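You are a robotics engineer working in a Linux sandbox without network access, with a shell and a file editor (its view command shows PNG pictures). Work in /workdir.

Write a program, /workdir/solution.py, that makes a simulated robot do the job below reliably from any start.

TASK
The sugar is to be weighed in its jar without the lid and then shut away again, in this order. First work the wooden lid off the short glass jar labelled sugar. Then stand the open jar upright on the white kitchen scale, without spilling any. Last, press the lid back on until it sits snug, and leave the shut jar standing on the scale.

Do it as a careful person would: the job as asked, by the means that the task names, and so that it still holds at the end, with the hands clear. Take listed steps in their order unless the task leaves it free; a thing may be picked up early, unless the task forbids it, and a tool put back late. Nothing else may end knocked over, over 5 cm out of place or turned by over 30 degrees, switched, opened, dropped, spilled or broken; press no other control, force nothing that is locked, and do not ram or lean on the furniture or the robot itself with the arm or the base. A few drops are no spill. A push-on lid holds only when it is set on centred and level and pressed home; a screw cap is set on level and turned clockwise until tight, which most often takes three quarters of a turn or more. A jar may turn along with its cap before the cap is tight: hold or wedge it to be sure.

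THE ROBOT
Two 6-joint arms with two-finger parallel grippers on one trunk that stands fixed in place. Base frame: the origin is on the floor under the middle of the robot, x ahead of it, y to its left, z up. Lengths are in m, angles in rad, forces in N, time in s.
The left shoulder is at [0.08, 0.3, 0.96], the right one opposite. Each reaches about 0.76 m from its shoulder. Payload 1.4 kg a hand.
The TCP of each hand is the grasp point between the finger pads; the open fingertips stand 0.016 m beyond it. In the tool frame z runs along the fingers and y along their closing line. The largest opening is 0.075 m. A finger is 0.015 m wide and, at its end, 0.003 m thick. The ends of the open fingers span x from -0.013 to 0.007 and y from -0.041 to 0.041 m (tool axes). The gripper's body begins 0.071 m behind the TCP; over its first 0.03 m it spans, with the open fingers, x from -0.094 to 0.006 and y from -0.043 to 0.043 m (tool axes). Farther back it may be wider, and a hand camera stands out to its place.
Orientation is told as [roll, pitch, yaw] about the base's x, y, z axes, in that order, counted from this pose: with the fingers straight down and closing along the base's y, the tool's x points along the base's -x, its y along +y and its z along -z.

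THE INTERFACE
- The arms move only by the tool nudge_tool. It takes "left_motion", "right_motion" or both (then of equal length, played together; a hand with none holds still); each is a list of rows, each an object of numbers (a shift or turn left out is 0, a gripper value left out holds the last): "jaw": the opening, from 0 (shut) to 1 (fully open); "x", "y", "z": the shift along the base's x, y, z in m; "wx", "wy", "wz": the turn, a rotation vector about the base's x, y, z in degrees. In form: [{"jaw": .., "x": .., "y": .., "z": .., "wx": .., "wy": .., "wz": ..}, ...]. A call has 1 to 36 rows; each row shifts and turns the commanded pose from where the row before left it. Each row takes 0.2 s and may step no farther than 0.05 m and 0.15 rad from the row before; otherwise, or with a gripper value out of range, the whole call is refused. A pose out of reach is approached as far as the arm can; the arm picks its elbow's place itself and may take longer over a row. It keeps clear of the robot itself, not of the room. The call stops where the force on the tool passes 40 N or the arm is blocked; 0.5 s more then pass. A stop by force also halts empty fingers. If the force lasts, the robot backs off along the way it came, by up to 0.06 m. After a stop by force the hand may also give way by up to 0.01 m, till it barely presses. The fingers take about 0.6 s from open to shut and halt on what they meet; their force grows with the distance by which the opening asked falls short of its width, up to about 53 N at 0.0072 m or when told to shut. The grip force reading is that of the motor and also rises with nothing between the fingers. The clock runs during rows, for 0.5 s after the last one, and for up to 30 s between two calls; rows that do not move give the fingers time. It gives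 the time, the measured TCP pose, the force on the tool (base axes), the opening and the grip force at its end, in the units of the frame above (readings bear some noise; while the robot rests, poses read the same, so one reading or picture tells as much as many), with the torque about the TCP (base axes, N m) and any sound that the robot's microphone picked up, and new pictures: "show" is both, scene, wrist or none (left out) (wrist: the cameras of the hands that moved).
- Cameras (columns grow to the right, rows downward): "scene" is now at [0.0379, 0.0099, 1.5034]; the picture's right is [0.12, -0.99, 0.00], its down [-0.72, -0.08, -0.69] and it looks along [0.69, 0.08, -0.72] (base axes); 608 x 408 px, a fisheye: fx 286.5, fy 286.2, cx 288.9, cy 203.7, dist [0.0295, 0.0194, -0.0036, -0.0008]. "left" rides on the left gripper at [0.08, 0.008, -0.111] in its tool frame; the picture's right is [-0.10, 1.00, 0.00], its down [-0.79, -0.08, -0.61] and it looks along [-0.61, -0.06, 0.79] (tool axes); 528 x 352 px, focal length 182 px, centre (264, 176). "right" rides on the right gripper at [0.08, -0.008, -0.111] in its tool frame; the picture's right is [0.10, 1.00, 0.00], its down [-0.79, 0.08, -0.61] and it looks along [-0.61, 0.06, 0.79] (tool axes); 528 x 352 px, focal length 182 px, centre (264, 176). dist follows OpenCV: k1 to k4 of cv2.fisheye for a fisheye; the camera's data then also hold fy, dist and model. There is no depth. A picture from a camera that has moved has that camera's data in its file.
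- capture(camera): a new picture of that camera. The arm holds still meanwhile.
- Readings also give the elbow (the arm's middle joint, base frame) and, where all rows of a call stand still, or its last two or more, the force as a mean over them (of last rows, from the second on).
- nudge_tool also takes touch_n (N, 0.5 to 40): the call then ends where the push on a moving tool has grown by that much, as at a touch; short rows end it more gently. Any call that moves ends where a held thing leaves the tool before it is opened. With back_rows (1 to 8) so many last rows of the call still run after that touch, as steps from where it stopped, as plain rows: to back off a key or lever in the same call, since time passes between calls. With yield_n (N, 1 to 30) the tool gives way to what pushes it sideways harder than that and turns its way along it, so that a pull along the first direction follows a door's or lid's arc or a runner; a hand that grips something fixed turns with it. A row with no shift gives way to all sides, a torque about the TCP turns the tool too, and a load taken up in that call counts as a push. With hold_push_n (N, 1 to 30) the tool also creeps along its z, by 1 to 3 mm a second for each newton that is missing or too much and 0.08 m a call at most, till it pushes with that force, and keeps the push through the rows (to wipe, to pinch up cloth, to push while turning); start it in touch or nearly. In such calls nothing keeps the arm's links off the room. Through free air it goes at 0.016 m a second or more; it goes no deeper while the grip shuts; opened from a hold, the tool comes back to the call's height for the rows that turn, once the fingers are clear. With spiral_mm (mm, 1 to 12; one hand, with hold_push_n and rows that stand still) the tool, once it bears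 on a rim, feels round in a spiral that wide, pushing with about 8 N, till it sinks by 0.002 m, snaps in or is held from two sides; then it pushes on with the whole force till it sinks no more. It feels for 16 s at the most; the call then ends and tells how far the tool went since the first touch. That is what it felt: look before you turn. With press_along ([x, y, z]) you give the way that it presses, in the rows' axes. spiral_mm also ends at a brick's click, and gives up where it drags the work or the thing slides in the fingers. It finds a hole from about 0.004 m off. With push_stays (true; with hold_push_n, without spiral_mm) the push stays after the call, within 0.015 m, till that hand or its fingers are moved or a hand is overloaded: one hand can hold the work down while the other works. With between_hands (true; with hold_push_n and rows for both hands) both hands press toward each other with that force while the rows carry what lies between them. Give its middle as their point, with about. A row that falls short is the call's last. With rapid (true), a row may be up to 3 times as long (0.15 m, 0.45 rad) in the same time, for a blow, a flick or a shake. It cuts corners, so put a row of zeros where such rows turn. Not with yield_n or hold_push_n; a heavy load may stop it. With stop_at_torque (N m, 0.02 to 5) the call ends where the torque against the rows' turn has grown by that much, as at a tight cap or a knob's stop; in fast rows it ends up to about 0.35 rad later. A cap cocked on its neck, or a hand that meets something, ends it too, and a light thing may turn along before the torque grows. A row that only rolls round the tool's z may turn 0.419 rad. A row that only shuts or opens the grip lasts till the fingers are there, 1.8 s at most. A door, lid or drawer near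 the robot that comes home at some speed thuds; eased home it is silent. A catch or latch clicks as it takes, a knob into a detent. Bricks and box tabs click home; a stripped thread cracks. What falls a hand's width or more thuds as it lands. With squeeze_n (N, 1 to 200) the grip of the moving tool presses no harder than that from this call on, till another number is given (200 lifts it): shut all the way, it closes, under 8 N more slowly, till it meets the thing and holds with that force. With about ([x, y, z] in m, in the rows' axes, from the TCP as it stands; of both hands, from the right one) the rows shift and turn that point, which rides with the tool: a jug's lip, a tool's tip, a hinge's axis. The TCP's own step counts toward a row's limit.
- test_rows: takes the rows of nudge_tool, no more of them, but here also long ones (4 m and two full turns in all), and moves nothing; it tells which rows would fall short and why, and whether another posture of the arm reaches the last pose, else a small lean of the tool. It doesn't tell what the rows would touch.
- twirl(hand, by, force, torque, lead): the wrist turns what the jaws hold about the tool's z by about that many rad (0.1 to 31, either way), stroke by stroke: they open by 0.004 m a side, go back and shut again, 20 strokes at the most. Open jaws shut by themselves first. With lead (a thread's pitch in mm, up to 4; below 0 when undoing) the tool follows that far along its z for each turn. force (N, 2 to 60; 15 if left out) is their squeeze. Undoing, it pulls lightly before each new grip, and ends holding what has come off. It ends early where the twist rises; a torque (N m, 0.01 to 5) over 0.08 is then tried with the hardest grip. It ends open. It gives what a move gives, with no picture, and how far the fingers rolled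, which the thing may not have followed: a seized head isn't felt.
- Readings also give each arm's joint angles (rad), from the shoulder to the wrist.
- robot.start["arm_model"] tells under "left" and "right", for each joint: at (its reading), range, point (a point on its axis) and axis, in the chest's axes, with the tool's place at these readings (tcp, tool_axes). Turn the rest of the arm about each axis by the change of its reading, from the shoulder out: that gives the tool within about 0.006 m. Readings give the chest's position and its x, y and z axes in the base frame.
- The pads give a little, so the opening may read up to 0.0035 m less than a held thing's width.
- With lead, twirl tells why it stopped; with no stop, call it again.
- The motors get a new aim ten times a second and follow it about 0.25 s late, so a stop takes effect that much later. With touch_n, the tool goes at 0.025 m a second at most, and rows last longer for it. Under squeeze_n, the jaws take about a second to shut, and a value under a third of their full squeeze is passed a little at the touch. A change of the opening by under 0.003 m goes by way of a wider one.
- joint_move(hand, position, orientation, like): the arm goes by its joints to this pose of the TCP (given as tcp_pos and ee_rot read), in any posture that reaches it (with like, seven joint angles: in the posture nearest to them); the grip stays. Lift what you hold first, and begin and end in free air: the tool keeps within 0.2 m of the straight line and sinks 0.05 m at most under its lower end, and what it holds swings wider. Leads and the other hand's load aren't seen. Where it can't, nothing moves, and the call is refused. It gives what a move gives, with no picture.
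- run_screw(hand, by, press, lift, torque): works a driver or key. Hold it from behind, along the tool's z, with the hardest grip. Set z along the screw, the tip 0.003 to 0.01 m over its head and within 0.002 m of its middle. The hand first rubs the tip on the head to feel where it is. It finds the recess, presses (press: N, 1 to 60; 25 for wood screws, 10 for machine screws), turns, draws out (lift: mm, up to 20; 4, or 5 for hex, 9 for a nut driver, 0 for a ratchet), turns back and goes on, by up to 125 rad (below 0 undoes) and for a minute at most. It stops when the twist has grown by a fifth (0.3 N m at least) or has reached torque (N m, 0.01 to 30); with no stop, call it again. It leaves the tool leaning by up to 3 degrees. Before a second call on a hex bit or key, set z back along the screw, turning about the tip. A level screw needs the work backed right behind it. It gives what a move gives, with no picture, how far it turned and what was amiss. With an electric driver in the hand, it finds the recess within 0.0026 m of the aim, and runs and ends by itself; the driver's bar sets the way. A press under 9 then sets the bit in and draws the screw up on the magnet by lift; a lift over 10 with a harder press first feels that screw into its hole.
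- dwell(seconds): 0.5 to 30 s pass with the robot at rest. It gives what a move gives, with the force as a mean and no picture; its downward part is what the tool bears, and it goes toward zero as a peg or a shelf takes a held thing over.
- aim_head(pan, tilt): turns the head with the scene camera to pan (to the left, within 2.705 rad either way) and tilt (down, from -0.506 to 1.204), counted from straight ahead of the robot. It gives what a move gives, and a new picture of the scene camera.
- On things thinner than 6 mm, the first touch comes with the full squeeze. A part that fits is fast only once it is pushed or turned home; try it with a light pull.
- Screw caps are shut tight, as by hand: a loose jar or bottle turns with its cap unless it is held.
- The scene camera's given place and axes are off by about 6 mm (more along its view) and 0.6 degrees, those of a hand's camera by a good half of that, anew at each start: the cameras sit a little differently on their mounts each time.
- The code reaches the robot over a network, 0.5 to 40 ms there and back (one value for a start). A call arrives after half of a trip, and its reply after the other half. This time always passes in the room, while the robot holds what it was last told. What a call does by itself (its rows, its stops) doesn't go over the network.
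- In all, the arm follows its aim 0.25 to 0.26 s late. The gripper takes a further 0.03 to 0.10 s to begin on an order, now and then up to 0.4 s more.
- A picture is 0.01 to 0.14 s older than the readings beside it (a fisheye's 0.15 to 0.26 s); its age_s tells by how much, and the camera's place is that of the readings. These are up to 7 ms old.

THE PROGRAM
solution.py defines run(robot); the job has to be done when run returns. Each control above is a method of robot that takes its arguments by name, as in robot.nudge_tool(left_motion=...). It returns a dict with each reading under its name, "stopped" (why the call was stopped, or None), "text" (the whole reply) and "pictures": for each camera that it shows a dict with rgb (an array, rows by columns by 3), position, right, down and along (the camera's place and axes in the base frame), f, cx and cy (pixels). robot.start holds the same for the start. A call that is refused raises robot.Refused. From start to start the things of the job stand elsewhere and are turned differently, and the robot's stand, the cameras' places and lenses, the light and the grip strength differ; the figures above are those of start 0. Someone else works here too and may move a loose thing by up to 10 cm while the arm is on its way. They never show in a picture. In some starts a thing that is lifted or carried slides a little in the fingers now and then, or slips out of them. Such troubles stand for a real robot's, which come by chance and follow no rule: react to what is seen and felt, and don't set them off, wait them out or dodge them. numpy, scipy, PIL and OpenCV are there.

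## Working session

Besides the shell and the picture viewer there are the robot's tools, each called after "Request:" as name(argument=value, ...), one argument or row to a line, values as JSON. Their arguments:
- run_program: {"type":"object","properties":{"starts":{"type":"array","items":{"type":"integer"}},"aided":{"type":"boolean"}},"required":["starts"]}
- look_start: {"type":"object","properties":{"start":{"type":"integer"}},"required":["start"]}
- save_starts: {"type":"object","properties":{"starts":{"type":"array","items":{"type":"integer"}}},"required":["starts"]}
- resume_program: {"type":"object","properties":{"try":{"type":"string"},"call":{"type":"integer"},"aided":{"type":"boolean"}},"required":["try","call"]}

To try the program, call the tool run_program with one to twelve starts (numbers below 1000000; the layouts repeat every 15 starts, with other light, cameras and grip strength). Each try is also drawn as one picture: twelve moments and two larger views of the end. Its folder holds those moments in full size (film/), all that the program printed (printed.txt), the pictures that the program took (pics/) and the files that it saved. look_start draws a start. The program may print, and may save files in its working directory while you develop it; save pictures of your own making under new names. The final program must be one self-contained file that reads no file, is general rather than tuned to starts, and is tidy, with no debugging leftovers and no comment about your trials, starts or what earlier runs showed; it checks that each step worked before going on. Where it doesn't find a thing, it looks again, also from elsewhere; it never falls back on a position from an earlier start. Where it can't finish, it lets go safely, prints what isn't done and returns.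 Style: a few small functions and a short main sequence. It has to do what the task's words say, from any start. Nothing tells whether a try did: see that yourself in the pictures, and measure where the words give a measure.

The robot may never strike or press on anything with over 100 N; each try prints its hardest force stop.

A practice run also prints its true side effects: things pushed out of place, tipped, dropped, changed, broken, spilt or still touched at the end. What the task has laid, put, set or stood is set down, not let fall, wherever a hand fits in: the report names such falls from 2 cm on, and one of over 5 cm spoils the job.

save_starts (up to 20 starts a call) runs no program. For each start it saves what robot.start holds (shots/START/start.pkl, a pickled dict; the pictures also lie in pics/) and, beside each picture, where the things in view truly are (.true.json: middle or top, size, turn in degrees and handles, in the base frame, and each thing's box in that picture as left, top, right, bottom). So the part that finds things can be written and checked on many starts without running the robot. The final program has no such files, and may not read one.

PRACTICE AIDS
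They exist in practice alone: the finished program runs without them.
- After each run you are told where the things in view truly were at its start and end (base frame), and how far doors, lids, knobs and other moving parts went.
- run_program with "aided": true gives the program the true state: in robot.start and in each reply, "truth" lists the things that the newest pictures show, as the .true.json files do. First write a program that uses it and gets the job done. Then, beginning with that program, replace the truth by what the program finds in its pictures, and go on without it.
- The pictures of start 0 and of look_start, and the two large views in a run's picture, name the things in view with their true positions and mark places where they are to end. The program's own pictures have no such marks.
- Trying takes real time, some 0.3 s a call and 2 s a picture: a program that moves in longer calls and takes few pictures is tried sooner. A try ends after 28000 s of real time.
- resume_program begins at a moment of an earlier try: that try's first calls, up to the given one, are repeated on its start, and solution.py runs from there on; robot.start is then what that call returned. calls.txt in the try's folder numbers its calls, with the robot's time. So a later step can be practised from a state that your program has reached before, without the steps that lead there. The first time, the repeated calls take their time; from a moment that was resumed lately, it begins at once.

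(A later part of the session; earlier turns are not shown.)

Request:
run_program(
  starts=[42,43,44,45,46,47,48,49,50,51,52,53],
  aided=true,
)

```text
start 42: the program ran to its end; ended at 219 s after 187 calls; force stops 0; side effects: none; picture: runs/030_start42/film.png
truly, at the start (base frame, m): sugar jar middle [0.646, 0.136, 0.934], turned -42.0 degrees; kitchen scale pan top [0.63, -0.112, 0.898], turned 0.0 degrees; kitchen scale middle [0.63, -0.13, 0.889], turned 0.0 degrees; sugar jar lid middle [0.646, 0.136, 0.987], turned -42.0 degrees; cutlery drawer middle [0.748, 0.335, 0.743], slid to 0.0 (shut 0.0, open 0.4)
truly, at the end (base frame, m): sugar jar middle [0.628, -0.104, 0.952], turned -65.0 degrees; kitchen scale pan top [0.63, -0.112, 0.898], turned 0.0 degrees; sugar jar lid middle [0.628, -0.104, 1.005], turned -108.0 degrees; kitchen scale tare button middle [0.685, -0.216, 0.899], slid to -0.0 (shut 0.0, open 0.002); kitchen scale middle [0.63, -0.13, 0.889], turned 0.0 degrees
truly, parts that move: cutlery drawer slides from 0 (shut) to 400 (open) mm: 0 at the start, 0 to 0 on the way, 0 at the end; kitchen scale tare button slides from 0 (shut) to 2 (open) mm: -0 at the start, -0 to -0 on the way, -0 at the end; kettle switch turns from 0 (shut) to 14 (open) degrees: 0 at the start, 0 to 0 on the way, 0 at the end; toaster browning dial turns from 0 (shut) to 250 (open) degrees: 100 at the start, 100 to 100 on the way, 100 at the end
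158 press_lid_on: the lid does not sink over the neck
187 Done: the shut jar stands on the scale.

start 43: the program ran to its end; ended at 182 s after 145 calls; force stops 0; side effects: none; picture: runs/030_start43/film.png
truly, at the start (base frame, m): sugar jar middle [0.682, 0.036, 0.934], turned -1.0 degrees; kitchen scale pan top [0.68, -0.112, 0.898], turned 0.0 degrees; kitchen scale middle [0.68, -0.13, 0.889], turned 0.0 degrees; kitchen scale tare button middle [0.735, -0.216, 0.899], slid to -0.0 (shut 0.0, open 0.002); sugar jar lid middle [0.682, 0.036, 0.987], turned -1.0 degrees; cutlery drawer middle [0.798, 0.335, 0.743], slid to 0.0 (shut 0.0, open 0.4)
truly, at the end (base frame, m): sugar jar middle [0.675, -0.104, 0.952], turned -19.0 degrees; kitchen scale pan top [0.68, -0.112, 0.898], turned 0.0 degrees; sugar jar lid middle [0.675, -0.104, 1.005], turned -55.0 degrees; kitchen scale middle [0.68, -0.13, 0.889], turned 0.0 degrees; kitchen scale tare button middle [0.735, -0.216, 0.899], slid to -0.0 (shut 0.0, open 0.002)
truly, parts that move: kitchen scale tare button slides from 0 (shut) to 2 (open) mm: -0 at the start, -0 to -0 on the way, -0 at the end; cutlery drawer slides from 0 (shut) to 400 (open) mm: 0 at the start, 0 to 0 on the way, 0 at the end; kettle switch turns from 0 (shut) to 14 (open) degrees: 0 at the start, 0 to 0 on the way, 0 at the end; toaster browning dial turns from 0 (shut) to 250 (open) degrees: 100 at the start, 100 to 100 on the way, 100 at the end
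145 Done: the shut jar stands on the scale.

start 44: the program ran to its end; ended at 186 s after 164 calls; force stops 0; side effects: none; picture: runs/030_start44/film.png
truly, at the start (base frame, m): sugar jar middle [0.579, 0.1, 0.934], turned -19.0 degrees; kitchen scale pan top [0.63, -0.062, 0.898], turned 0.0 degrees; sugar jar lid middle [0.579, 0.1, 0.987], turned -19.0 degrees; kitchen scale tare button middle [0.685, -0.166, 0.899], slid to -0.0 (shut 0.0, open 0.002); kitchen scale middle [0.63, -0.08, 0.889], turned 0.0 degrees; cutlery drawer middle [0.748, 0.385, 0.743], slid to 0.0 (shut 0.0, open 0.4)
truly, at the end (base frame, m): sugar jar middle [0.623, -0.054, 0.952], turned -36.0 degrees; kitchen scale pan top [0.63, -0.062, 0.898], turned 0.0 degrees; sugar jar lid middle [0.623, -0.054, 1.005], turned -71.0 degrees; kitchen scale tare button middle [0.685, -0.166, 0.899], slid to -0.0 (shut 0.0, open 0.002); kitchen scale middle [0.63, -0.08, 0.889], turned 0.0 degrees
truly, parts that move: kitchen scale tare button slides from 0 (shut) to 2 (open) mm: -0 at the start, -0 to -0 on the way, -0 at the end; cutlery drawer slides from 0 (shut) to 400 (open) mm: 0 at the start, 0 to 0 on the way, 0 at the end; toaster browning dial turns from 0 (shut) to 250 (open) degrees: 100 at the start, 100 to 100 on the way, 100 at the end
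164 Done: the shut jar stands on the scale.

start 45: the program ran to its end; ended at 231 s after 195 calls; force stops 0; side effects: none; picture: runs/030_start45/film.png
truly, at the start (base frame, m): sugar jar middle [0.513, -0.002, 0.934], turned 5.0 degrees; kitchen scale pan top [0.58, -0.162, 0.898], turned 0.0 degrees; kitchen scale middle [0.58, -0.18, 0.889], turned 0.0 degrees; cutlery drawer middle [0.698, 0.285, 0.743], slid to 0.0 (shut 0.0, open 0.4); sugar jar lid middle [0.513, -0.002, 0.987], turned 5.0 degrees; left food cupboard door middle [0.513, -0.214, 0.475], turned to 0.0 degrees (shut 0.0, open 95.0); slice of bread middle [0.834, -0.35, 0.893]; side plate middle [0.835, -0.35, 0.89], turned -90.0 degrees; teaspoon middle [0.805, 0.405, 0.887], turned -18.0 degrees
truly, at the end (base frame, m): sugar jar middle [0.572, -0.155, 0.952], turned -2.0 degrees; kitchen scale pan top [0.58, -0.162, 0.898], turned 0.0 degrees; sugar jar lid middle [0.572, -0.155, 1.005], turned -12.0 degrees; kitchen scale middle [0.58, -0.18, 0.889], turned 0.0 degrees; kitchen scale tare button middle [0.635, -0.266, 0.899], slid to -0.0 (shut 0.0, open 0.002)
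truly, parts that move: cutlery drawer slides from 0 (shut) to 400 (open) mm: 0 at the start, 0 to 0 on the way, 0 at the end; left food cupboard door turns from 0 (shut) to 95 (open) degrees: 0 at the start, 0 to 0 on the way, 0 at the end; kettle switch turns from 0 (shut) to 14 (open) degrees: 0 at the start, 0 to 0 on the way, 0 at the end; kitchen scale tare button slides from 0 (shut) to 2 (open) mm: -0 at the start, -0 to -0 on the way, -0 at the end; toaster browning dial turns from 0 (shut) to 250 (open) degrees: 100 at the start, 100 to 100 on the way, 100 at the end
77 hold_lid_aside: stopped in row 7 (right hand): the held thing left the tool; the commanded pose is now the measured one
195 Done: the shut jar stands on the scale.

start 46: the program ran to its end; ended at 202 s after 172 calls; force stops 0; side effects: none; picture: runs/030_start46/film.png
truly, at the start (base frame, m): sugar jar middle [0.672, 0.193, 0.934], turned 143.0 degrees; kitchen scale pan top [0.68, -0.112, 0.898], turned 0.0 degrees; sugar jar lid middle [0.672, 0.193, 0.987], turned 143.0 degrees; kitchen scale middle [0.68, -0.13, 0.889], turned 0.0 degrees; cutlery drawer middle [0.798, 0.335, 0.743], slid to 0.0 (shut 0.0, open 0.4)
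truly, at the end (base frame, m): sugar jar middle [0.68, -0.108, 0.952], turned 114.0 degrees; kitchen scale pan top [0.68, -0.112, 0.898], turned 0.0 degrees; sugar jar lid middle [0.68, -0.108, 1.005], turned 80.0 degrees; kitchen scale middle [0.68, -0.13, 0.889], turned 0.0 degrees; kitchen scale tare button middle [0.735, -0.216, 0.899], slid to -0.0 (shut 0.0, open 0.002)
truly, parts that move: cutlery drawer slides from 0 (shut) to 400 (open) mm: 0 at the start, 0 to 0 on the way, 0 at the end; kitchen scale tare button slides from 0 (shut) to 2 (open) mm: -0 at the start, -0 to -0 on the way, -0 at the end; kettle switch turns from 0 (shut) to 14 (open) degrees: 0 at the start, 0 to 0 on the way, 0 at the end; toaster browning dial turns from 0 (shut) to 250 (open) degrees: 100 at the start, 100 to 100 on the way, 100 at the end
172 Done: the shut jar stands on the scale.

start 47: the program ran to its end; ended at 214 s after 179 calls; force stops 0; side effects: none; picture: runs/030_start47/film.png
truly, at the start (base frame, m): sugar jar middle [0.67, 0.072, 0.934], turned -42.0 degrees; kitchen scale pan top [0.63, -0.112, 0.898], turned 0.0 degrees; kitchen scale middle [0.63, -0.13, 0.889], turned 0.0 degrees; sugar jar lid middle [0.67, 0.072, 0.987], turned -42.0 degrees; cutlery drawer middle [0.748, 0.335, 0.743], slid to 0.0 (shut 0.0, open 0.4)
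truly, at the end (base frame, m): sugar jar middle [0.621, -0.104, 0.952], turned -55.0 degrees; kitchen scale pan top [0.63, -0.112, 0.898], turned 0.0 degrees; sugar jar lid middle [0.621, -0.104, 1.005], turned -103.0 degrees; kitchen scale tare button middle [0.685, -0.216, 0.899], slid to -0.0 (shut 0.0, open 0.002); kitchen scale middle [0.63, -0.13, 0.889], turned 0.0 degrees
truly, parts that move: cutlery drawer slides from 0 (shut) to 400 (open) mm: 0 at the start, 0 to 0 on the way, 0 at the end; kitchen scale tare button slides from 0 (shut) to 2 (open) mm: -0 at the start, -0 to -0 on the way, -0 at the end; kettle switch turns from 0 (shut) to 14 (open) degrees: 0 at the start, 0 to 0 on the way, 0 at the end; toaster browning dial turns from 0 (shut) to 250 (open) degrees: 100 at the start, 100 to 100 on the way, 100 at the end
142 press_lid_on: the lid does not sink over the neck
179 Done: the shut jar stands on the scale.

start 48: the program ran to its end; ended at 180 s after 154 calls; force stops 0; side effects: none; picture: runs/030_start48/film.png
truly, at the start (base frame, m): sugar jar middle [0.584, 0.248, 0.934], turned 156.0 degrees; kitchen scale pan top [0.63, -0.062, 0.898], turned 0.0 degrees; sugar jar lid middle [0.584, 0.248, 0.987], turned 156.0 degrees; kitchen scale tare button middle [0.685, -0.166, 0.899], slid to -0.0 (shut 0.0, open 0.002); kitchen scale middle [0.63, -0.08, 0.889], turned 0.0 degrees; cutlery drawer middle [0.748, 0.385, 0.743], slid to 0.0 (shut 0.0, open 0.4)
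truly, at the end (base frame, m): sugar jar middle [0.616, -0.052, 0.952], turned 121.0 degrees; kitchen scale pan top [0.63, -0.062, 0.898], turned 0.0 degrees; sugar jar lid middle [0.616, -0.052, 1.005], turned 86.0 degrees; kitchen scale tare button middle [0.685, -0.166, 0.899], slid to -0.0 (shut 0.0, open 0.002); kitchen scale middle [0.63, -0.08, 0.889], turned 0.0 degrees
truly, parts that move: kitchen scale tare button slides from 0 (shut) to 2 (open) mm: -0 at the start, -0 to -0 on the way, -0 at the end; cutlery drawer slides from 0 (shut) to 400 (open) mm: 0 at the start, 0 to 0 on the way, 0 at the end; toaster browning dial turns from 0 (shut) to 250 (open) degrees: 100 at the start, 100 to 100 on the way, 100 at the end
154 Done: the shut jar stands on the scale.

start 49: the program ran to its end; ended at 198 s after 166 calls; force stops 0; side effects: none; picture: runs/030_start49/film.png
truly, at the start (base frame, m): sugar jar middle [0.673, 0.11, 0.934], turned -143.0 degrees; kitchen scale pan top [0.63, -0.062, 0.898], turned 0.0 degrees; kitchen scale tare button middle [0.685, -0.166, 0.899], slid to -0.0 (shut 0.0, open 0.002); kitchen scale middle [0.63, -0.08, 0.889], turned 0.0 degrees; sugar jar lid middle [0.673, 0.11, 0.987], turned -143.0 degrees; cutlery drawer middle [0.748, 0.385, 0.743], slid to 0.0 (shut 0.0, open 0.4)
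truly, at the end (base frame, m): sugar jar middle [0.622, -0.052, 0.952], turned -166.0 degrees; kitchen scale pan top [0.63, -0.062, 0.898], turned 0.0 degrees; sugar jar lid middle [0.622, -0.052, 1.005], turned 159.0 degrees; kitchen scale tare button middle [0.685, -0.166, 0.899], slid to -0.0 (shut 0.0, open 0.002); kitchen scale middle [0.63, -0.08, 0.889], turned 0.0 degrees
truly, parts that move: kitchen scale tare button slides from 0 (shut) to 2 (open) mm: -0 at the start, -0 to -0 on the way, -0 at the end; cutlery drawer slides from 0 (shut) to 400 (open) mm: 0 at the start, 0 to 0 on the way, 0 at the end; kettle switch turns from 0 (shut) to 14 (open) degrees: 0 at the start, 0 to 0 on the way, 0 at the end; toaster browning dial turns from 0 (shut) to 250 (open) degrees: 100 at the start, 100 to 100 on the way, 100 at the end
166 Done: the shut jar stands on the scale.

start 50: the program ran to its end; ended at 183 s after 155 calls; force stops 0; side effects: none; picture: runs/030_start50/film.png
truly, at the start (base frame, m): sugar jar middle [0.619, 0.2, 0.934], turned 13.0 degrees; kitchen scale pan top [0.63, -0.112, 0.898], turned 0.0 degrees; sugar jar lid middle [0.619, 0.2, 0.987], turned 13.0 degrees; kitchen scale middle [0.63, -0.13, 0.889], turned 0.0 degrees; kitchen scale tare button middle [0.685, -0.216, 0.899], slid to -0.0 (shut 0.0, open 0.002); cutlery drawer middle [0.748, 0.335, 0.743], slid to 0.0 (shut 0.0, open 0.4)
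truly, at the end (base frame, m): sugar jar middle [0.624, -0.106, 0.952], turned -21.0 degrees; kitchen scale pan top [0.63, -0.112, 0.898], turned 0.0 degrees; sugar jar lid middle [0.624, -0.106, 1.005], turned -57.0 degrees; kitchen scale middle [0.63, -0.13, 0.889], turned 0.0 degrees; kitchen scale tare button middle [0.685, -0.216, 0.899], slid to -0.0 (shut 0.0, open 0.002)
truly, parts that move: kitchen scale tare button slides from 0 (shut) to 2 (open) mm: -0 at the start, -0 to -0 on the way, -0 at the end; cutlery drawer slides from 0 (shut) to 400 (open) mm: 0 at the start, 0 to 0 on the way, 0 at the end; kettle switch turns from 0 (shut) to 14 (open) degrees: 0 at the start, 0 to 0 on the way, 0 at the end; toaster browning dial turns from 0 (shut) to 250 (open) degrees: 100 at the start, 100 to 100 on the way, 100 at the end
155 Done: the shut jar stands on the scale.

start 51: the program ran to its end; ended at 188 s after 156 calls; force stops 0; side effects: none; picture: runs/030_start51/film.png
truly, at the start (base frame, m): sugar jar middle [0.687, 0.116, 0.934], turned -26.0 degrees; kitchen scale pan top [0.58, -0.112, 0.898], turned 0.0 degrees; kitchen scale middle [0.58, -0.13, 0.889], turned 0.0 degrees; cutlery drawer middle [0.698, 0.335, 0.743], slid to 0.0 (shut 0.0, open 0.4); sugar jar lid middle [0.687, 0.116, 0.987], turned -26.0 degrees; slice of bread middle [0.834, -0.3, 0.893]; side plate middle [0.835, -0.3, 0.89], turned -90.0 degrees; egg middle [0.791, -0.513, 0.908], turned 162.0 degrees; left food cupboard door middle [0.513, -0.164, 0.475], turned to 0.0 degrees (shut 0.0, open 95.0)
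truly, at the end (base frame, m): sugar jar middle [0.576, -0.108, 0.952], turned -47.0 degrees; kitchen scale pan top [0.58, -0.112, 0.898], turned 0.0 degrees; sugar jar lid middle [0.576, -0.108, 1.005], turned -90.0 degrees; kitchen scale tare button middle [0.635, -0.216, 0.899], slid to -0.0 (shut 0.0, open 0.002); kitchen scale middle [0.58, -0.13, 0.889], turned 0.0 degrees
truly, parts that move: cutlery drawer slides from 0 (shut) to 400 (open) mm: 0 at the start, 0 to 0 on the way, 0 at the end; left food cupboard door turns from 0 (shut) to 95 (open) degrees: 0 at the start, 0 to 0 on the way, 0 at the end; kettle switch turns from 0 (shut) to 14 (open) degrees: 0 at the start, 0 to 0 on the way, 0 at the end; kitchen scale tare button slides from 0 (shut) to 2 (open) mm: -0 at the start, -0 to -0 on the way, -0 at the end; kettle lid turns from 0 (shut) to 82 (open) degrees: -0 at the start, -0 to -0 on the way, -0 at the end; toaster browning dial turns from 0 (shut) to 250 (open) degrees: 100 at the start, 100 to 100 on the way, 100 at the end
156 Done: the shut jar stands on the scale.

start 52: the program ran to its end; ended at 183 s after 161 calls; force stops 0; side effects: none; picture: runs/030_start52/film.png
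truly, at the start (base frame, m): sugar jar middle [0.581, 0.047, 0.934], turned 81.0 degrees; kitchen scale pan top [0.63, -0.112, 0.898], turned 0.0 degrees; kitchen scale middle [0.63, -0.13, 0.889], turned 0.0 degrees; sugar jar lid middle [0.581, 0.047, 0.987], turned 81.0 degrees; cutlery drawer middle [0.748, 0.335, 0.743], slid to 0.0 (shut 0.0, open 0.4)
truly, at the end (base frame, m): sugar jar middle [0.619, -0.107, 0.952], turned 68.0 degrees; kitchen scale pan top [0.63, -0.112, 0.898], turned 0.0 degrees; sugar jar lid middle [0.619, -0.107, 1.005], turned 29.0 degrees; kitchen scale middle [0.63, -0.13, 0.889], turned 0.0 degrees; kitchen scale tare button middle [0.685, -0.216, 0.899], slid to -0.0 (shut 0.0, open 0.002)
truly, parts that move: cutlery drawer slides from 0 (shut) to 400 (open) mm: 0 at the start, 0 to 0 on the way, 0 at the end; kettle switch turns from 0 (shut) to 14 (open) degrees: 0 at the start, 0 to 0 on the way, 0 at the end; toaster browning dial turns from 0 (shut) to 250 (open) degrees: 100 at the start, 100 to 100 on the way, 100 at the end; kitchen scale tare button slides from 0 (shut) to 2 (open) mm: -0 at the start, -0 to -0 on the way, -0 at the end
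161 Done: the shut jar stands on the scale.

start 53: the program ran to its end; ended at 181 s after 148 calls; force stops 0; side effects: none; picture: runs/030_start53/film.png
truly, at the start (base frame, m): sugar jar middle [0.641, 0.111, 0.934], turned 35.0 degrees; kitchen scale pan top [0.58, -0.062, 0.898], turned 0.0 degrees; kitchen scale tare button middle [0.635, -0.166, 0.899], slid to -0.0 (shut 0.0, open 0.002); kitchen scale middle [0.58, -0.08, 0.889], turned 0.0 degrees; sugar jar lid middle [0.641, 0.111, 0.987], turned 35.0 degrees; cutlery drawer middle [0.698, 0.385, 0.743], slid to 0.0 (shut 0.0, open 0.4); egg middle [0.791, -0.463, 0.908], turned 162.0 degrees; slice of bread middle [0.834, -0.25, 0.893]; side plate middle [0.835, -0.25, 0.89], turned -90.0 degrees; cereal bowl middle [0.81, -0.46, 0.914], turned -90.0 degrees
truly, at the end (base frame, m): sugar jar middle [0.573, -0.059, 0.952], turned 10.0 degrees; kitchen scale pan top [0.58, -0.062, 0.898], turned 0.0 degrees; sugar jar lid middle [0.573, -0.059, 1.005], turned -24.0 degrees; kitchen scale tare button middle [0.635, -0.166, 0.899], slid to -0.0 (shut 0.0, open 0.002); kitchen scale middle [0.58, -0.08, 0.889], turned 0.0 degrees
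truly, parts that move: kitchen scale tare button slides from 0 (shut) to 2 (open) mm: -0 at the start, -0 to -0 on the way, -0 at the end; cutlery drawer slides from 0 (shut) to 400 (open) mm: 0 at the start, 0 to 0 on the way, 0 at the end; kettle switch turns from 0 (shut) to 14 (open) degrees: 0 at the start, 0 to 0 on the way, 0 at the end; toaster browning dial turns from 0 (shut) to 250 (open) degrees: 100 at the start, 100 to 100 on the way, 100 at the end
148 Done: the shut jar stands on the scale.
```

```bash
cd /workdir; ls; wc -l dev/sol.py; sed -n 1,260p dev/sol.py
```

```text
__pycache__
dev
pics
runs
shots
solution.py
start0
view
682 dev/sol.py
"""Open the sugar jar, stand it on the kitchen scale and press its lid back on.

The left hand handles the jar and the right hand its lid. The place of the lid is the middle of its lower rim; that
of the jar, its mouth, is where this rim sits when the jar is shut. A hand's stance is told by its bearing (az) and
by its lean from straight down, both in degrees.
"""
import cv2
import numpy as np
from scipy.ndimage import gaussian_filter1d, maximum_filter
from scipy.spatial.transform import Rotation as Rot

UP = np.array([0, 0, 1.0])
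DOWNWARD = np.diag([-1.0, 1, -1])
ROW = ("x", "y", "z", "wx", "wy", "wz")
WRIST = np.array([0.0445, 0, 0.24])
STIFFNESS = np.array([80, 80, 80, 80, 10, 10, 10.0])
FINGER = np.array([[-33.5, 0, -24], [-21, 0, -4], [-5.1, 0, 16], [6, 0, 16], [6, 2.6, 16],
                   [6, 7.4, -10.7], [6, 15.5, -30], [6, 23, -48]]) / 1000

COUNTER, SLAB = 0.88, 0.03
SCALE, PAN_OFFSET, PAN_ROOM = np.array([0.17, 0.22, 0.018]), 0.018, 0.03
MOUTH, WALL, JAR_WEIGHT = 0.097, 0.0026, 3.6
GLASS = np.array([[36.3, -89], [36.3, -13.2], [28.3, -5.7], [28.3, 10.8]]) / 1000  # radius, height over the mouth
LID = np.array([[34.7, 0], [35.5, 1], [35.5, 18.5], [34, 20]]) / 1000

BASE_GRIP, BODY_GRIP, LID_GRIP, TIP_GRIP = -0.075, -0.032, 0.012, 0.022  # heights of the TCP over the mouth
SHORT = 0.007  # the TCP stays this far short of the jar's axis
EMPTY, OPEN = 0.062, 0.0735  # the jar and the lid keep the fingers between these openings
CELL = 0.002


class Trouble(Exception):
    """A step did not work."""


# Geometry

def heading(az):
    return np.array([np.cos(np.radians(az)), np.sin(np.radians(az)), 0])


def facing(az, lean):
    return Rot.from_euler("ZY", [az, -lean], degrees=True).as_matrix() @ DOWNWARD


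def stance(place, az, lean, height, back=SHORT, tilt=(0, 0, 0)):
    turn = Rot.from_rotvec(tilt).as_matrix()
    return place + turn @ (height * UP - back * heading(az)), turn @ facing(az, lean)


def between(start, end):
    return np.r_[end[0] - start[0], Rot.from_matrix(end[1] @ start[1].T).as_rotvec()]


def apart(a, b):
    return np.hypot(*(a - b)[:2])


def axes(pic):
    return np.stack([pic["right"], pic["down"], pic["along"]], 1)


def project(pic, points):
    c = (points - pic["position"]) @ axes(pic)
    if "dist" in pic:
        r = np.hypot(c[..., 0], c[..., 1]) + 1e-9
        t = np.arctan2(r, c[..., 2])
        s = t * np.polyval(np.r_[pic["dist"][::-1], 1], t * t) / r
    else:
        s = 1 / np.maximum(c[..., 2], 0.01)
    return c[..., :2] * s[..., None] * [pic["f"], pic.get("fy", pic["f"])] + [pic["cx"] - 0.5, pic["cy"] - 0.5]


def sample(image, pixels):
    return cv2.remap(image.astype("f4", copy=False), pixels.astype("f4"), None, cv2.INTER_LINEAR,
                     borderMode=cv2.BORDER_REPLICATE)


# Spotting things from above

def top_view(pic, z):
    """The picture's log colours, laid out on the level plane at height z, and the place of each cell."""
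    x, y = np.meshgrid(np.arange(0.35, 0.9, CELL), np.arange(-0.5, 0.5, CELL), indexing="ij")
    places = np.stack([x, y, np.full_like(x, z)], -1)
    return np.log(cv2.GaussianBlur(sample(pic["rgb"], project(pic, places)), (0, 0), 1) + 6), places


def spot_lid(pic, z):
    """The place of a wood-coloured disc whose rim is at height z, or None."""
    view, places = top_view(pic, z + 0.013)
    view -= np.median(view[(np.abs(places[..., 0] - 0.65) < 0.1) & (np.abs(places[..., 1]) < 0.3)], axis=0)
    wood = (np.interp(view[..., 0] - view[..., 1], [0.05, 0.14, 0.36, 0.5], [0, 1, 1, 0])
            * np.interp(np.abs(view.mean(2) + 0.1), [0.4, 0.7], [1, 0]))
    radius = np.hypot(*np.mgrid[-30:31, -30:31]) * CELL
    disc, ring = radius <= 0.034, np.abs(radius - 0.05) <= 0.006
    score = cv2.filter2D(wood, -1, disc / disc.sum() - ring / ring.sum())
    return np.r_[places.reshape(-1, 3)[score.argmax(), :2], z] if score.max() > 0.6 else None


def spot_fallen_lid(pic, mouth):
    high = spot_lid(pic, mouth[2])
    return high if high is not None and apart(high, mouth) < 0.035 else spot_lid(pic, COUNTER + SCALE[2] / 2)


def spot_pan(pic):
    """The middle of the pan of a white rectangle of the scale's size, or None."""
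    view, places = top_view(pic, COUNTER + SCALE[2])
    grey = view.min(2)
    dark, white = np.percentile(grey[places[..., 0] > 0.55], [40, 97])
    mask = cv2.morphologyEx((grey > white - 0.35 * (white - dark)).astype("u1"), cv2.MORPH_OPEN, np.ones((5, 5)))
    for contour in cv2.findContours(mask, cv2.RETR_LIST, cv2.CHAIN_APPROX_NONE)[0]:
        (u, v), size, angle = cv2.minAreaRect(contour)
        area = cv2.contourArea(cv2.convexHull(contour))
        if np.allclose(np.sort(size) * CELL, SCALE[:2], rtol=0.12) and area > 0.9 * np.prod(size):
            along = heading(90 - angle if size[0] > size[1] else -angle)
            return places[0, 0] + [v * CELL, u * CELL, 0] + PAN_OFFSET * along * np.sign(along[1])
    return None


def spot_edge(pic):
    """The x of the counter's front edge."""
    view, places = top_view(pic, COUNTER - SLAB)
    fall = -gaussian_filter1d(view.mean(2), 1.5, axis=0, order=1)[:, np.abs(places[0, :, 1]) < 0.25]
    return places[np.percentile(fall, 35, axis=1).argmax(), 0, 0]


# Measuring with a hand's camera

def room_turn(pic):
    """The small turn of the camera that makes the room's straight lines run along the base's axes."""
    grey = cv2.resize(cv2.cvtColor(pic["rgb"], cv2.COLOR_RGB2GRAY), None, fx=2, fy=2, interpolation=cv2.INTER_CUBIC)
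    grey = np.clip(grey * (150 / np.percentile(grey, 75)), 0, 255).astype("u1")
    ends = cv2.createLineSegmentDetector().detect(grey)[0].reshape(-1, 2, 2) / 2 + 0.25
    middle, length = ends.mean(1), np.linalg.norm(ends[:, 0] - ends[:, 1], axis=1)
    keep = (length > 10) & ((np.abs(middle[:, 0] - pic["cx"]) > 150) | (middle[:, 1] < 135))
    rays = np.insert((ends[keep] - [pic["cx"], pic["cy"]]) / pic["f"], 2, 1, axis=2) @ axes(pic).T
    planes = np.cross(rays[:, 0], rays[:, 1])
    planes /= np.linalg.norm(planes, axis=1, keepdims=True)
    spread = 0.004 + 0.25 / length[keep]
    turns = Rot.from_rotvec(np.radians(np.mgrid[-9:9:13j, -9:9:13j, -9:9:13j].reshape(3, -1).T)).as_matrix()
    votes = np.sqrt(length[keep]) * np.exp(-0.5 * (np.abs(turns @ planes.T).min(1) / (spread + 0.01)) ** 2)
    turn = turns[votes.sum(1).argmax()]
    for slack in [2] * 5 + [1] * 10:
        turned = planes @ turn.T
        axis = np.eye(3)[np.abs(turned).argmin(1)]
        miss, slope = (turned * axis).sum(1), np.cross(turned, axis)
        weighted = slope.T / (spread * (1 + (miss / (spread * slack)) ** 2)) ** 2
        mend = np.linalg.solve(weighted @ slope + 100 * np.eye(3), weighted @ miss)
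        turn = Rot.from_rotvec(-mend).as_matrix() @ turn
    return turn


def trace(pic, *lines):
    """Points two pixels apart along lines in space, each with its outward normal in the picture."""
    parts = []
    for corners in lines:
        steps = np.diff(project(pic, corners), axis=0)
        length = np.linalg.norm(steps, axis=1) + 1e-9
        run = np.r_[0, np.cumsum(length)]
        marks = np.arange(1, run[-1], 2)
        normals = (steps[:, ::-1] * [1, -1] / length[:, None])[np.searchsorted(run, marks) - 1]
        parts.append(np.column_stack([*(np.interp(marks, run, c) for c in corners.T), normals]))
    return np.hsplit(np.concatenate(parts), [3])


def revolve(profile, angles):
    r, z = profile.T
    return np.stack(np.broadcast_arrays(r * np.cos(angles), r * np.sin(angles), z), -1).reshape(-1, 3)


def lid_outline(pic, pose):
    points = pose[:3] + Rot.from_rotvec(pose[3:]).apply(revolve(LID, np.arange(48)[:, None] * np.pi / 24))
    hull = cv2.convexHull(project(pic, points).astype("f4"), returnPoints=False)[:, 0]
    return trace(pic, points[np.r_[hull, hull[0]]])


def glass_outline(pic, pose):
    turn = Rot.from_rotvec(pose[3:]).as_matrix()
    eye, lines = (pic["position"] - pose[:3]) @ turn, []
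    for inner in (False, True):
        wall = GLASS - [inner * WALL, 0]
        sides = np.arccos(np.minimum(wall[:, 0] / np.hypot(*eye[:2]), 1))
        rim = np.linspace(-sides[-1], sides[-1] - 2 * np.pi * (inner != (eye[2] > wall[-1, 1])), 14)[1:-1]
        angles = np.arctan2(eye[1], eye[0]) + np.r_[-sides, rim, sides[::-1]]
        lines.append(pose[:3] + revolve(np.r_[wall, [wall[-1]] * len(rim), wall[::-1]], angles) @ turn.T)
    return trace(pic, *lines)


def scan(pic, outline, likeness, pose, moves, counts, most=300):
    """Scores a grid of poses (a place and a rotation vector) round the given one: rows of score and pose."""
    points, normals = outline(pic, pose)
    pixels = project(pic, points)
    seen = np.flatnonzero(((pixels > 0) & (pixels < pic["rgb"].shape[1::-1])).all(1))
    seen = seen[::1 + len(seen) // most]
    tries = (np.indices(2 * counts + 1).reshape(len(counts), -1).T - counts) @ moves
    if len(seen) < 20:
        return np.c_[np.zeros(len(tries)), pose + tries]
    moved = points[seen] + tries[:, None, :3] + np.cross(tries[:, None, 3:], points[seen] - pose[:3])
    return np.c_[likeness(project(pic, moved), normals[seen]).mean(1), pose + tries]


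def locate(pic, what, outline, tint, guess, span, tilts=((0, 0, 0),), contrast=2.0, blend=0.0, least=0.22):
    """The pose near the guess, and near one of the tilts, at which the outline encloses the tint and follows edges."""
    root, tint = cv2.GaussianBlur(np.sqrt(pic["rgb"].astype("f4")), (0, 0), 0.6), tint.astype("f4")

    def encloses(pixels, normals, reach=2):
        return np.tanh(sample(tint, pixels - reach * normals) - sample(tint, pixels + reach * normals))

    def follows(pixels, normals):
        edge = np.linalg.norm(sample(root, pixels - 0.7 * normals) - sample(root, pixels + 0.7 * normals), axis=-1)
        return edge / (edge + contrast) + blend * encloses(pixels, normals, 1)

    ray = guess - pic["position"]
    step = max(2 * ray @ pic["along"] / pic["f"], 0.0005)
    ray /= np.linalg.norm(ray)
    side = np.cross(UP, ray) / np.hypot(*ray[:2])
    moves = np.c_[np.array([np.cross(ray, side), side, 2 * ray]) * step, np.zeros((3, 3))]
    moves = np.r_[moves, np.insert(np.diff(tilts[:2], axis=0), [0, 0, 0], 0, axis=1)]
    counts = np.ceil(np.minimum(span, [0.025, 1, 1]) * [1, 1, 0.5] / step).astype(int)
    found = np.array([scan(pic, outline, encloses, np.r_[guess, tilt] + k * moves[0], moves[1:3], counts[1:], 80)
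                      for tilt in tilts for k in range(-counts[0], counts[0] + 1)]).reshape(-1, *2 * counts + 1, 7)
    found = found[found[..., 0] == maximum_filter(found[..., 0], 3)]
    found = found[np.argsort(-found[:, 0])[:6]]
    if found[0, 0] < least:
        raise Trouble(f"{what} is not where it was expected")
    found = found[found[:, 0] > 0.8 * found[0, 0]]
    for row in found:
        for share in (0.5, 0.25, 0.25, 0.12, 0.12, 0.06):
            near = scan(pic, outline, follows, row[1:], moves * share, np.full(len(moves), 2))
            row[1:] = near[near[:, 0].argmax(), 1:]
        row[0] += near[:, 0].max() - 0.1 * np.sum((row[1:4] - guess) ** 2) / np.max(span) ** 2
    return found[found[:, 0].argmax(), 1:]


def tints(pic):
    image = cv2.GaussianBlur(pic["rgb"].astype("f4"), (0, 0), 0.8)
    image /= np.median(image[image.mean(2) > np.median(image)], axis=0)
    return np.moveaxis(image / (image.mean(2, keepdims=True) + 0.06), 2, 0)


def find_lid(pic, guess, span, **options):
    red, green, _ = tints(pic)
    wood = np.interp(red - green, [0, 0.2, 0.42, 0.65], [0, 2, 2, 0])
    return locate(pic, "the lid", lid_outline, wood, guess, span, **options)


def find_glass(pic, guess, span, least=0.3, **options):
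    red, green, blue = tints(pic)
    glass = (green - (red + blue) / 2) / 0.03
    return locate(pic, "the jar", glass_outline, glass, guess, span, contrast=0.25, blend=0.2, least=least, **options)


def find_fallen_glass(pic, guess, span, **options):
    """A jar that has slipped may lean on the side of the scale."""
    return find_glass(pic, guess, span, tilts=np.outer(np.arange(5), [-0.11, 0, 0]), **options)


def find_fingers(pic, guess, rot, gap):
    edge = FINGER + [0, gap / 2, 0]
```

```bash
cd /workdir; sed -n 260,700p dev/sol.py
```

```text
    def outline(pic, pose):
        return trace(pic, pose[:3] + edge @ rot.T, pose[:3] + (edge[::-1] * [1, -1, 1]) @ rot.T)

    dark = -np.sqrt(cv2.GaussianBlur(pic["rgb"].astype("f4").mean(2), (0, 0), 0.8)) / 2
    return locate(pic, "the gripper", outline, dark, guess, 0.01, blend=0.2)


# Moving

class Hand:
    """One arm. pose() and go() use the readings as set right by the hand's camera; read() gives them raw."""

    def __init__(self, job, name):
        self.job, self.name, self.side = job, name, 1 if name == "left" else -1
        self.turn, self.viewpoint, self.mount, self.gripping = np.eye(3), np.zeros(3), None, False
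        self.reset()

    def reset(self):
        self.aim = self.command = self.read()
        self.force = 0

    def reading(self, what):
        return self.job.readings[f"{self.name}_{what}"]

    def read(self):
        return np.array(self.reading("tcp_pos")), Rot.from_euler("xyz", self.reading("ee_rot")).as_matrix() @ DOWNWARD

    def pose(self):
        place, rot = self.read()
        return place + (self.turn @ rot - rot) @ WRIST, self.turn @ rot

    def holding(self):
        return EMPTY < self.reading("finger_gap") < OPEN

    def bearing(self, place):
        return np.degrees(np.arctan2(place[1] - 0.3 * self.side, place[0] - 0.06))

    def chain(self, angles):
        """The tool's pose at these joint angles, and each joint's lever for a vertical force on it."""
        model, rot, shift, lines = self.job.readings["arm_model"][self.name], np.eye(3), np.zeros(3), []
        for angle, point, axis in zip(angles - model["at"], np.array(model["point"]), np.array(model["axis"])):
            lines.append((rot @ point + shift, rot @ axis))
            turn = Rot.from_rotvec(axis * angle).as_matrix()
            shift, rot = shift + rot @ (point - turn @ point), rot @ turn
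        tcp = rot @ model["tcp"] + shift
        return (tcp, rot), np.array([np.cross(axis, tcp - point)[2] for point, axis in lines])

    def lead(self, force):
        """How far the command has to run ahead for the soft joints to give this upward force."""
        angles = np.array(self.reading("joint angles"))
        pose, levers = self.chain(angles)
        return between(pose, self.chain(angles + force * levers / STIFFNESS)[0])

    def play(self, motions, **options):
        rows = [m if isinstance(m, dict) else dict(zip(ROW, np.r_[m[:3], np.degrees(m[3:])])) for m in motions]
        reply = self.job.robot.nudge_tool(**{self.name + "_motion": rows}, **options)
        self.job.readings.update(reply)
        self.job.sounds += str(reply.get("heard"))
        if reply["stopped"]:
            self.job.left.reset()
            self.job.right.reset()
            raise Trouble(reply["stopped"])
        if "out of reach" in reply["text"]:
            self.reset()
        if self.gripping and not self.holding():
            raise Trouble(f"the {self.name} hand has nothing in its grip")

    def shift(self, motion, step):
        count = int(min(35, 1 + max(np.linalg.norm(motion[:3]) / step, np.linalg.norm(motion[3:]) / 0.12)))
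        self.command = self.command[0] + motion[:3], Rot.from_rotvec(motion[3:]).as_matrix() @ self.command[1]
        self.play([motion / count] * count)

    def go(self, place, rot, force=None, step=0.02, mend=False):
        """Moves to a pose, bearing an upward force; with mend, the last move's miss is made up for."""
        rot, force = self.turn.T @ rot, self.force if force is None else force
        aim = place - (self.turn @ rot - rot) @ WRIST, rot
        motion = between(self.read() if mend else self.aim, aim) + self.lead(force) - self.lead(self.force)
        self.aim, self.force = aim, force
        self.shift(motion, step)

    def reach(self, place, rot, within=0.001, tries=8, **options):
        self.go(place, rot, **options)
        for _ in range(tries):
            if np.linalg.norm(between(self.pose(), (place, rot)) * [1, 1, 0.5, 0.05, 0.05, 0.05]) < within:
                break
            self.go(place, rot, mend=True)

    def pulse(self, force, roll=0):
        """Builds up an upward force and a roll about the fingers, and eases them off again."""
        rock = np.r_[0, 0, 0, np.radians(roll) * self.read()[1][:, 2]]
        self.play(np.diff([self.lead(force * s) + rock * s for s in np.r_[0:1:9j, 1, 1:0:8j]], axis=0))

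    def relax(self):
        """Stops pushing, and lets a heavy load sink till it stands."""
        for _ in range(3):
            motion, height = between(self.command, self.read()), self.read()[0][2]
            self.aim, self.force = self.read(), 0
            self.shift(motion, 0.01)
            if self.read()[0][2] > height - 0.004:
                break

    def grip(self):
        self.gripping = True
        self.play([{"jaw": 0}, {}, {}])

    def release(self):
        self.gripping = False
        if self.reading("finger_gap") < OPEN:
            self.relax()
            self.play([{"jaw": 1}, {}, {}])

    def back_off(self):
        self.release()
        place, rot = self.pose()
        self.go(place - 0.07 * rot[:, 2] * [1, 1, 0] + 0.01 * UP, rot)

    def withdraw(self):
        """Lets go, rises over the jar's height so as not to drag it along, and rests in front of the counter."""
        home = np.array([0.36, 0.36 * self.side, 1.07])
        if self.pose()[0][0] > home[0] + 0.06:
            self.release()
            place, rot = self.pose()
            self.go(np.r_[place[:2], max(place[2], COUNTER + 0.15)], rot)
            self.back_off()
        self.go(home, facing(0, 25), step=0.035)

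    def picture(self):
        self.play([{}], show="wrist")
        return self.job.readings["pictures"][self.name]

    def calibrate(self):
        """Learns from the fingers in view how far the camera sits off its given place."""
        pic, (place, rot) = self.picture(), self.read()
        self.mount = (place - find_fingers(pic, place, rot, self.reading("finger_gap"))[:3]) @ rot

    def look(self):
        """A picture whose camera data are set right by the room's lines and by the calibration."""
        pic, (place, rot) = self.picture(), self.read()
        change = Rot.from_matrix(room_turn(pic) @ self.turn.T).as_rotvec()
        limit = 0.005 + 0.25 * np.linalg.norm(place - self.viewpoint)
        self.turn, self.viewpoint = Rot.from_rotvec(np.clip(change, -limit, limit)).as_matrix() @ self.turn, place
        position = self.pose()[0] + self.turn @ (pic["position"] - place + rot @ self.mount)
        return dict(pic, position=position, **{k: self.turn @ pic[k] for k in ("right", "down", "along")})

    def sight(self, find, guess, az, lean, height, span=0.035):
        """Measures a thing's pose from a stand-off; if it isn't plainly there, searches widely from farther off."""
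        self.go(*stance(guess, az, lean, height + 0.05, 0.11), step=0.035)
        try:
            return find(self.look(), guess, span, least=0.45)
        except Trouble:
            self.go(*stance(guess, az, lean, height + 0.08, 0.17))
            return find(self.look(), guess, 0.11)

    def grasp(self, find, guess, az, lean, height, span=0.035):
        """Closes in on a thing, measuring its place on the way, and grips it."""
        pose = self.sight(find, guess, az, lean, height, span)
        for back, rise, span in ((0.065, 0.012, 0.03), (0.03, 0, 0.01)):
            self.reach(*stance(pose[:3], az, lean, height + rise, back, pose[3:]), within=0.0015 + rise / 4)
            pose = find(self.look(), pose[:3], span)
        self.reach(*stance(pose[:3], az, lean, height, SHORT, pose[3:]))
        self.grip()
        return pose[:3]


class Job:
    """The robot and what is known of the things. Places are told as the left hand measures them."""

    def __init__(self, robot):
        self.robot, self.readings, self.sounds, self.attempt = robot, dict(robot.start), "", 0
        self.left, self.right = Hand(self, "left"), Hand(self, "right")
        self.from_head = self.to_right = np.zeros(3)
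        self.edge = self.pan = self.bench = self.mouth = None

    def survey(self, what, spot, *args):
        for pan, tilt in ((0, 0.85), (0.35, 0.7), (-0.35, 1.0)):
            found = spot(self.robot.aim_head(pan=pan, tilt=tilt)["pictures"]["scene"], *args)
            if found is not None:
                return found
        raise Trouble(f"{what} is not to be seen")

    def find_pan(self):
        self.pan = self.survey("the scale", spot_pan) + self.from_head
        return self.pan

    def persist(self, step):
        """Runs a step till it works, eight times at the most."""
        for self.attempt in range(8):
            try:
                step(self)
                return True
            except (Trouble, self.robot.Refused) as trouble:
                print(f"{step.__name__}: {trouble}")
        return False


# Parts of the steps

def check_hold(left, az):
    """Looks whether the jar still sits in the fingers where it was gripped."""
    pic, mouth = left.look(), left.pose()[0] + SHORT * heading(az) - BODY_GRIP * UP
    if find_glass(pic, mouth - 0.02 * UP, 0.025)[2] < mouth[2] - 0.018:
        raise Trouble("the jar has slipped")


def carry(job, lean, stops):
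    """Takes the gripped jar through stops, each a place and a bearing, and sets it down at the last."""
    left = job.left
    for start, end in zip(stops, stops[1:]):
        for stop in np.linspace(start, end, 2 + int(np.linalg.norm(np.subtract(end, start)[:3]) / 0.02))[1:]:
            job.mouth = np.r_[stop[:2], (stops[0][2] + stops[-1][2]) / 2]
            place, rot = stance(stop[:3], stop[3], lean, BODY_GRIP)
            left.go(place, rot, force=JAR_WEIGHT, step=0.01, mend=True)
            if apart(left.pose()[0], place) > 0.018:
                raise Trouble("the jar is caught")
            if left.pose()[0][2] > place[2] + 0.012:
                check_hold(left, stop[3])
        if end is not stops[-1]:
            left.look()
            left.reach(place, rot, within=0.003, tries=3)
    left.go(place, rot, force=0, step=0.01)
    left.release()


def bring_to_edge(job):
    """Stands the shut jar at the counter's edge, where a level hand has room to hold it by its base."""
    job.find_pan()
    guess = job.survey("the jar", spot_lid, COUNTER + MOUTH) + job.from_head
    az = job.left.bearing(guess)
    guess = job.left.sight(find_lid, guess, az, 68, LID_GRIP)[:3]
    x, y, z = job.left.grasp(find_lid, guess, az, 68, BODY_GRIP)
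    job.bench = np.array([job.edge + 0.05, job.pan[1] + 0.152, z])
    carry(job, 68, [[x, y, z, az], [x, y, z + 0.012, az], [x, max(y, job.bench[1]), z + 0.012, az],
                    [*job.bench + 0.012 * UP, -40], [*job.bench, -40]])


def rock_lid(job):
    """Rocks the gripped lid under a light pull till it pops or the hand rises with it."""
    right, job.sounds = job.right, ""
    place, rot = right.pose()
    right.relax()
    for k in range(10):
        right.go(place, rot, force=1.5 + k / 10)
        right.pulse(1.5 + k / 4, (1.5 + k / 2) * (-1) ** k)
        if "pop" in job.sounds or right.pose()[0][2] > place[2] + 0.012:
            return
    raise Trouble("the lid does not come off")


def lay_lid_down(job, lean, height):
    """Sets the held lid down at the counter's edge, right of the scale, and gives its place."""
    right, ledge = job.right, job.bench + job.to_right - [0, 0.35, MOUTH]
    for rise in (0.06, 0.02, -0.004):
        right.reach(*stance(ledge, 0, lean, height + rise), within=0.003, tries=3, step=0.015)
    right.release()
    return right.pose()[0] + SHORT * heading(0) - height * UP


def pick_up_lid(job):
    """Takes a fallen lid up again, off the jar, the counter or the scale."""
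    right = job.right
    right.withdraw()
    job.left.withdraw()
    guess = job.survey("the lid", spot_fallen_lid, job.mouth - job.from_head) + job.from_head + job.to_right
    az = right.bearing(guess)
    if guess[2] > COUNTER + MOUTH / 2:
        right.grasp(find_lid, guess, az, 78, LID_GRIP)
        return
    if apart(guess, job.pan) > 0.14 and job.attempt % 2:
        az += 40  # askew, a finger finds room between the lid and the scale's side
    place = right.grasp(find_lid, guess, az, 45, TIP_GRIP, 0.045)
    right.reach(*stance(place, az, 45, TIP_GRIP + 0.05), within=0.005)
    place = lay_lid_down(job, 45, TIP_GRIP)
    for lean, height in zip((56, 67, 78), np.linspace(TIP_GRIP, LID_GRIP, 5)[1:]):
        right.reach(*stance(place, 0, lean, height), within=0.002, step=0.01)
    right.grip()


def lift_lid(job):
    """Has the lid in the right hand, clear above the jar's neck."""
    right = job.right
    if not right.holding():
        pick_up_lid(job)
    place, rot = right.pose()
    place[2] = (job.mouth + job.to_right)[2] + LID_GRIP + 0.045
    right.relax()
    right.go(place, rot, step=0.01)
    if right.pose()[0][2] < place[2] - 0.025:
        raise Trouble("the lid does not lift")
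    right.go(place, rot, mend=True)
    job.sounds = ""


def centre_lid(right, guess, az):
    """Holds the lid level over the jar's mouth, however it sits in the fingers; gives the hand's pose to seat it."""
    for k in range(6):
        pic, (place, rot) = right.look(), right.pose()
        mouth = find_glass(pic, guess, 0.015 if k else 0.04)[:3]
        guess = guess if k else mouth
        lid = find_lid(pic, place + SHORT * heading(az) - LID_GRIP * UP, [0.025, 0.003, 0.025],
                       tilts=np.outer(np.arange(-7, 8), 0.05 * rot[:, 1]))
        lean = np.degrees(np.arccos(-rot[2, 2]) + lid[3:] @ rot[:, 1])
        level = facing(az, np.clip(lean, 50, 92))
        seat = mouth + level @ rot.T @ (place - lid[:3])
        if apart(mouth, lid[:3]) < 0.0008 + 0.0004 * k and np.linalg.norm(lid[3:]) < 0.04:
            return mouth, seat, level
        right.reach(seat + 0.024 * UP, level)
    raise Trouble("the lid does not line up with the jar")


def press_lid(job, seat, level):
    """Lowers the lid and, once it has sunk over the neck, presses it till it snaps home."""
    right = job.right
    for height in (0.014, 0.007):
        right.reach(seat + height * UP, level, tries=2, step=0.004)
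    right.go(seat, level, force=-2, step=0.004, mend=True)
    if abs(right.pose()[0][2] - seat[2]) > 0.007:
        raise Trouble("the lid does not sink over the neck")
    for force in (6, 9, 12, 15):
        right.pulse(-force)
        if "snap" in job.sounds:
            return
    raise Trouble("the lid does not snap home")


# Steps

def look_around(job):
    for hand in (job.left, job.right):
        if hand.mount is None:
            hand.calibrate()
        hand.withdraw()
    pan, edge = job.survey("the scale", spot_pan), job.survey("the counter's edge", spot_edge)
    job.left.go(*stance(pan, -25 + 5 * job.attempt, 45, 0.17 + 0.01 * job.attempt, 0.215), step=0.035)
    job.pan = spot_pan(job.left.look())
    if job.pan is None or apart(job.pan, pan) > 0.05:
        raise Trouble("the hand's camera does not show the scale")
    job.from_head = job.pan - pan
    job.edge = edge + job.from_head[0]


def work_lid_off(job):
    left, right = job.left, job.right
    right.withdraw()
    left.withdraw()
    bring_to_edge(job)
    for lean, height in ((68, BODY_GRIP), (80, -0.047), (90, -0.062), (90, BASE_GRIP)):
        left.reach(*stance(job.bench, -40, lean, height), within=0.0015, step=0.01)
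    left.grip()
    left.go(*left.pose(), force=-3, step=0.01)
    job.to_right = right.grasp(find_lid, job.bench, 70, 78, LID_GRIP) - job.bench
    rock_lid(job)


def hold_lid_aside(job):
    lift_lid(job)
    for az, aside in ((50, [-0.01, -0.12, 0]), (10, [0.05, -0.33, 0])):
        if job.right.pose()[0][1] > job.bench[1] + aside[1]:
            job.right.go(*stance(job.bench + job.to_right + aside, az, 78, LID_GRIP + 0.04))
    job.right.play([{}] * 3)


def stand_jar_on_scale(job):
    left = job.left
    if job.attempt:
        left.withdraw()
    else:
        left.back_off()
    job.find_pan()
    find, span = (find_fallen_glass, 0.05) if job.attempt else (find_glass, 0.035)
    x, y, z = job.mouth = left.grasp(find, job.mouth, -28, 80, BODY_GRIP, span)
    goal = np.r_[(job.pan - 0.008 * heading(-28))[:2], z + SCALE[2] * (apart(job.mouth, job.pan) > 0.11)]
    carry(job, 80, [[*stop, -28] for stop in (job.mouth, [x, y, goal[2] + 0.017], goal + 0.017 * UP, goal)])
    left.back_off()
    job.mouth = left.sight(find_glass, goal, -28, 80, BODY_GRIP)[:3]
    left.withdraw()
    if apart(job.mouth, job.find_pan()) > PAN_ROOM:
        raise Trouble("the jar is not in the middle of the pan")


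def press_lid_on(job):
    right = job.right
    if "snap" not in job.sounds:
        lift_lid(job)
        az = (35, 27, 43)[job.attempt % 3]
        aside = 0.002 * heading(35 + 90 * job.attempt) if job.attempt > 1 else 0
        mouth = right.sight(find_glass, job.mouth + job.to_right, az, 78, LID_GRIP - 0.015)[:3]
        right.reach(*stance(mouth, az, 78, LID_GRIP + 0.035, 0.045), within=0.003)
        mouth, seat, level = centre_lid(right, mouth, az)
        job.to_right = mouth - job.mouth
        press_lid(job, seat + aside, level)
    right.back_off()
    job.mouth = right.sight(find_lid, job.mouth + job.to_right, 35, 78, LID_GRIP - 0.03)[:3] - job.to_right
    right.withdraw()


def leave_jar_on_scale(job):
    if job.attempt or apart(job.mouth, job.find_pan()) > PAN_ROOM:
        stand_jar_on_scale(job)


def let_go(job):
    """Sets down what is held and clears the hands; a lid that will not come away is left on the jar."""
    if job.left.gripping:
        job.left.back_off()
    job.left.withdraw()
    if job.right.holding() and job.attempt < 4:
        if not job.attempt:
            lift_lid(job)
        lay_lid_down(job, 78, LID_GRIP)
    job.right.withdraw()


def run(robot):
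    job = Job(robot)
    steps = [look_around, work_lid_off, hold_lid_aside, stand_jar_on_scale, press_lid_on, leave_jar_on_scale]
    while steps and job.persist(steps[0]):
        steps.pop(0)
    if steps:
        job.persist(let_go)
        print("Not done:", ", ".join(step.__name__.replace("_", " ") for step in steps))
    else:
        print("Done: the shut jar stands on the scale.")
```

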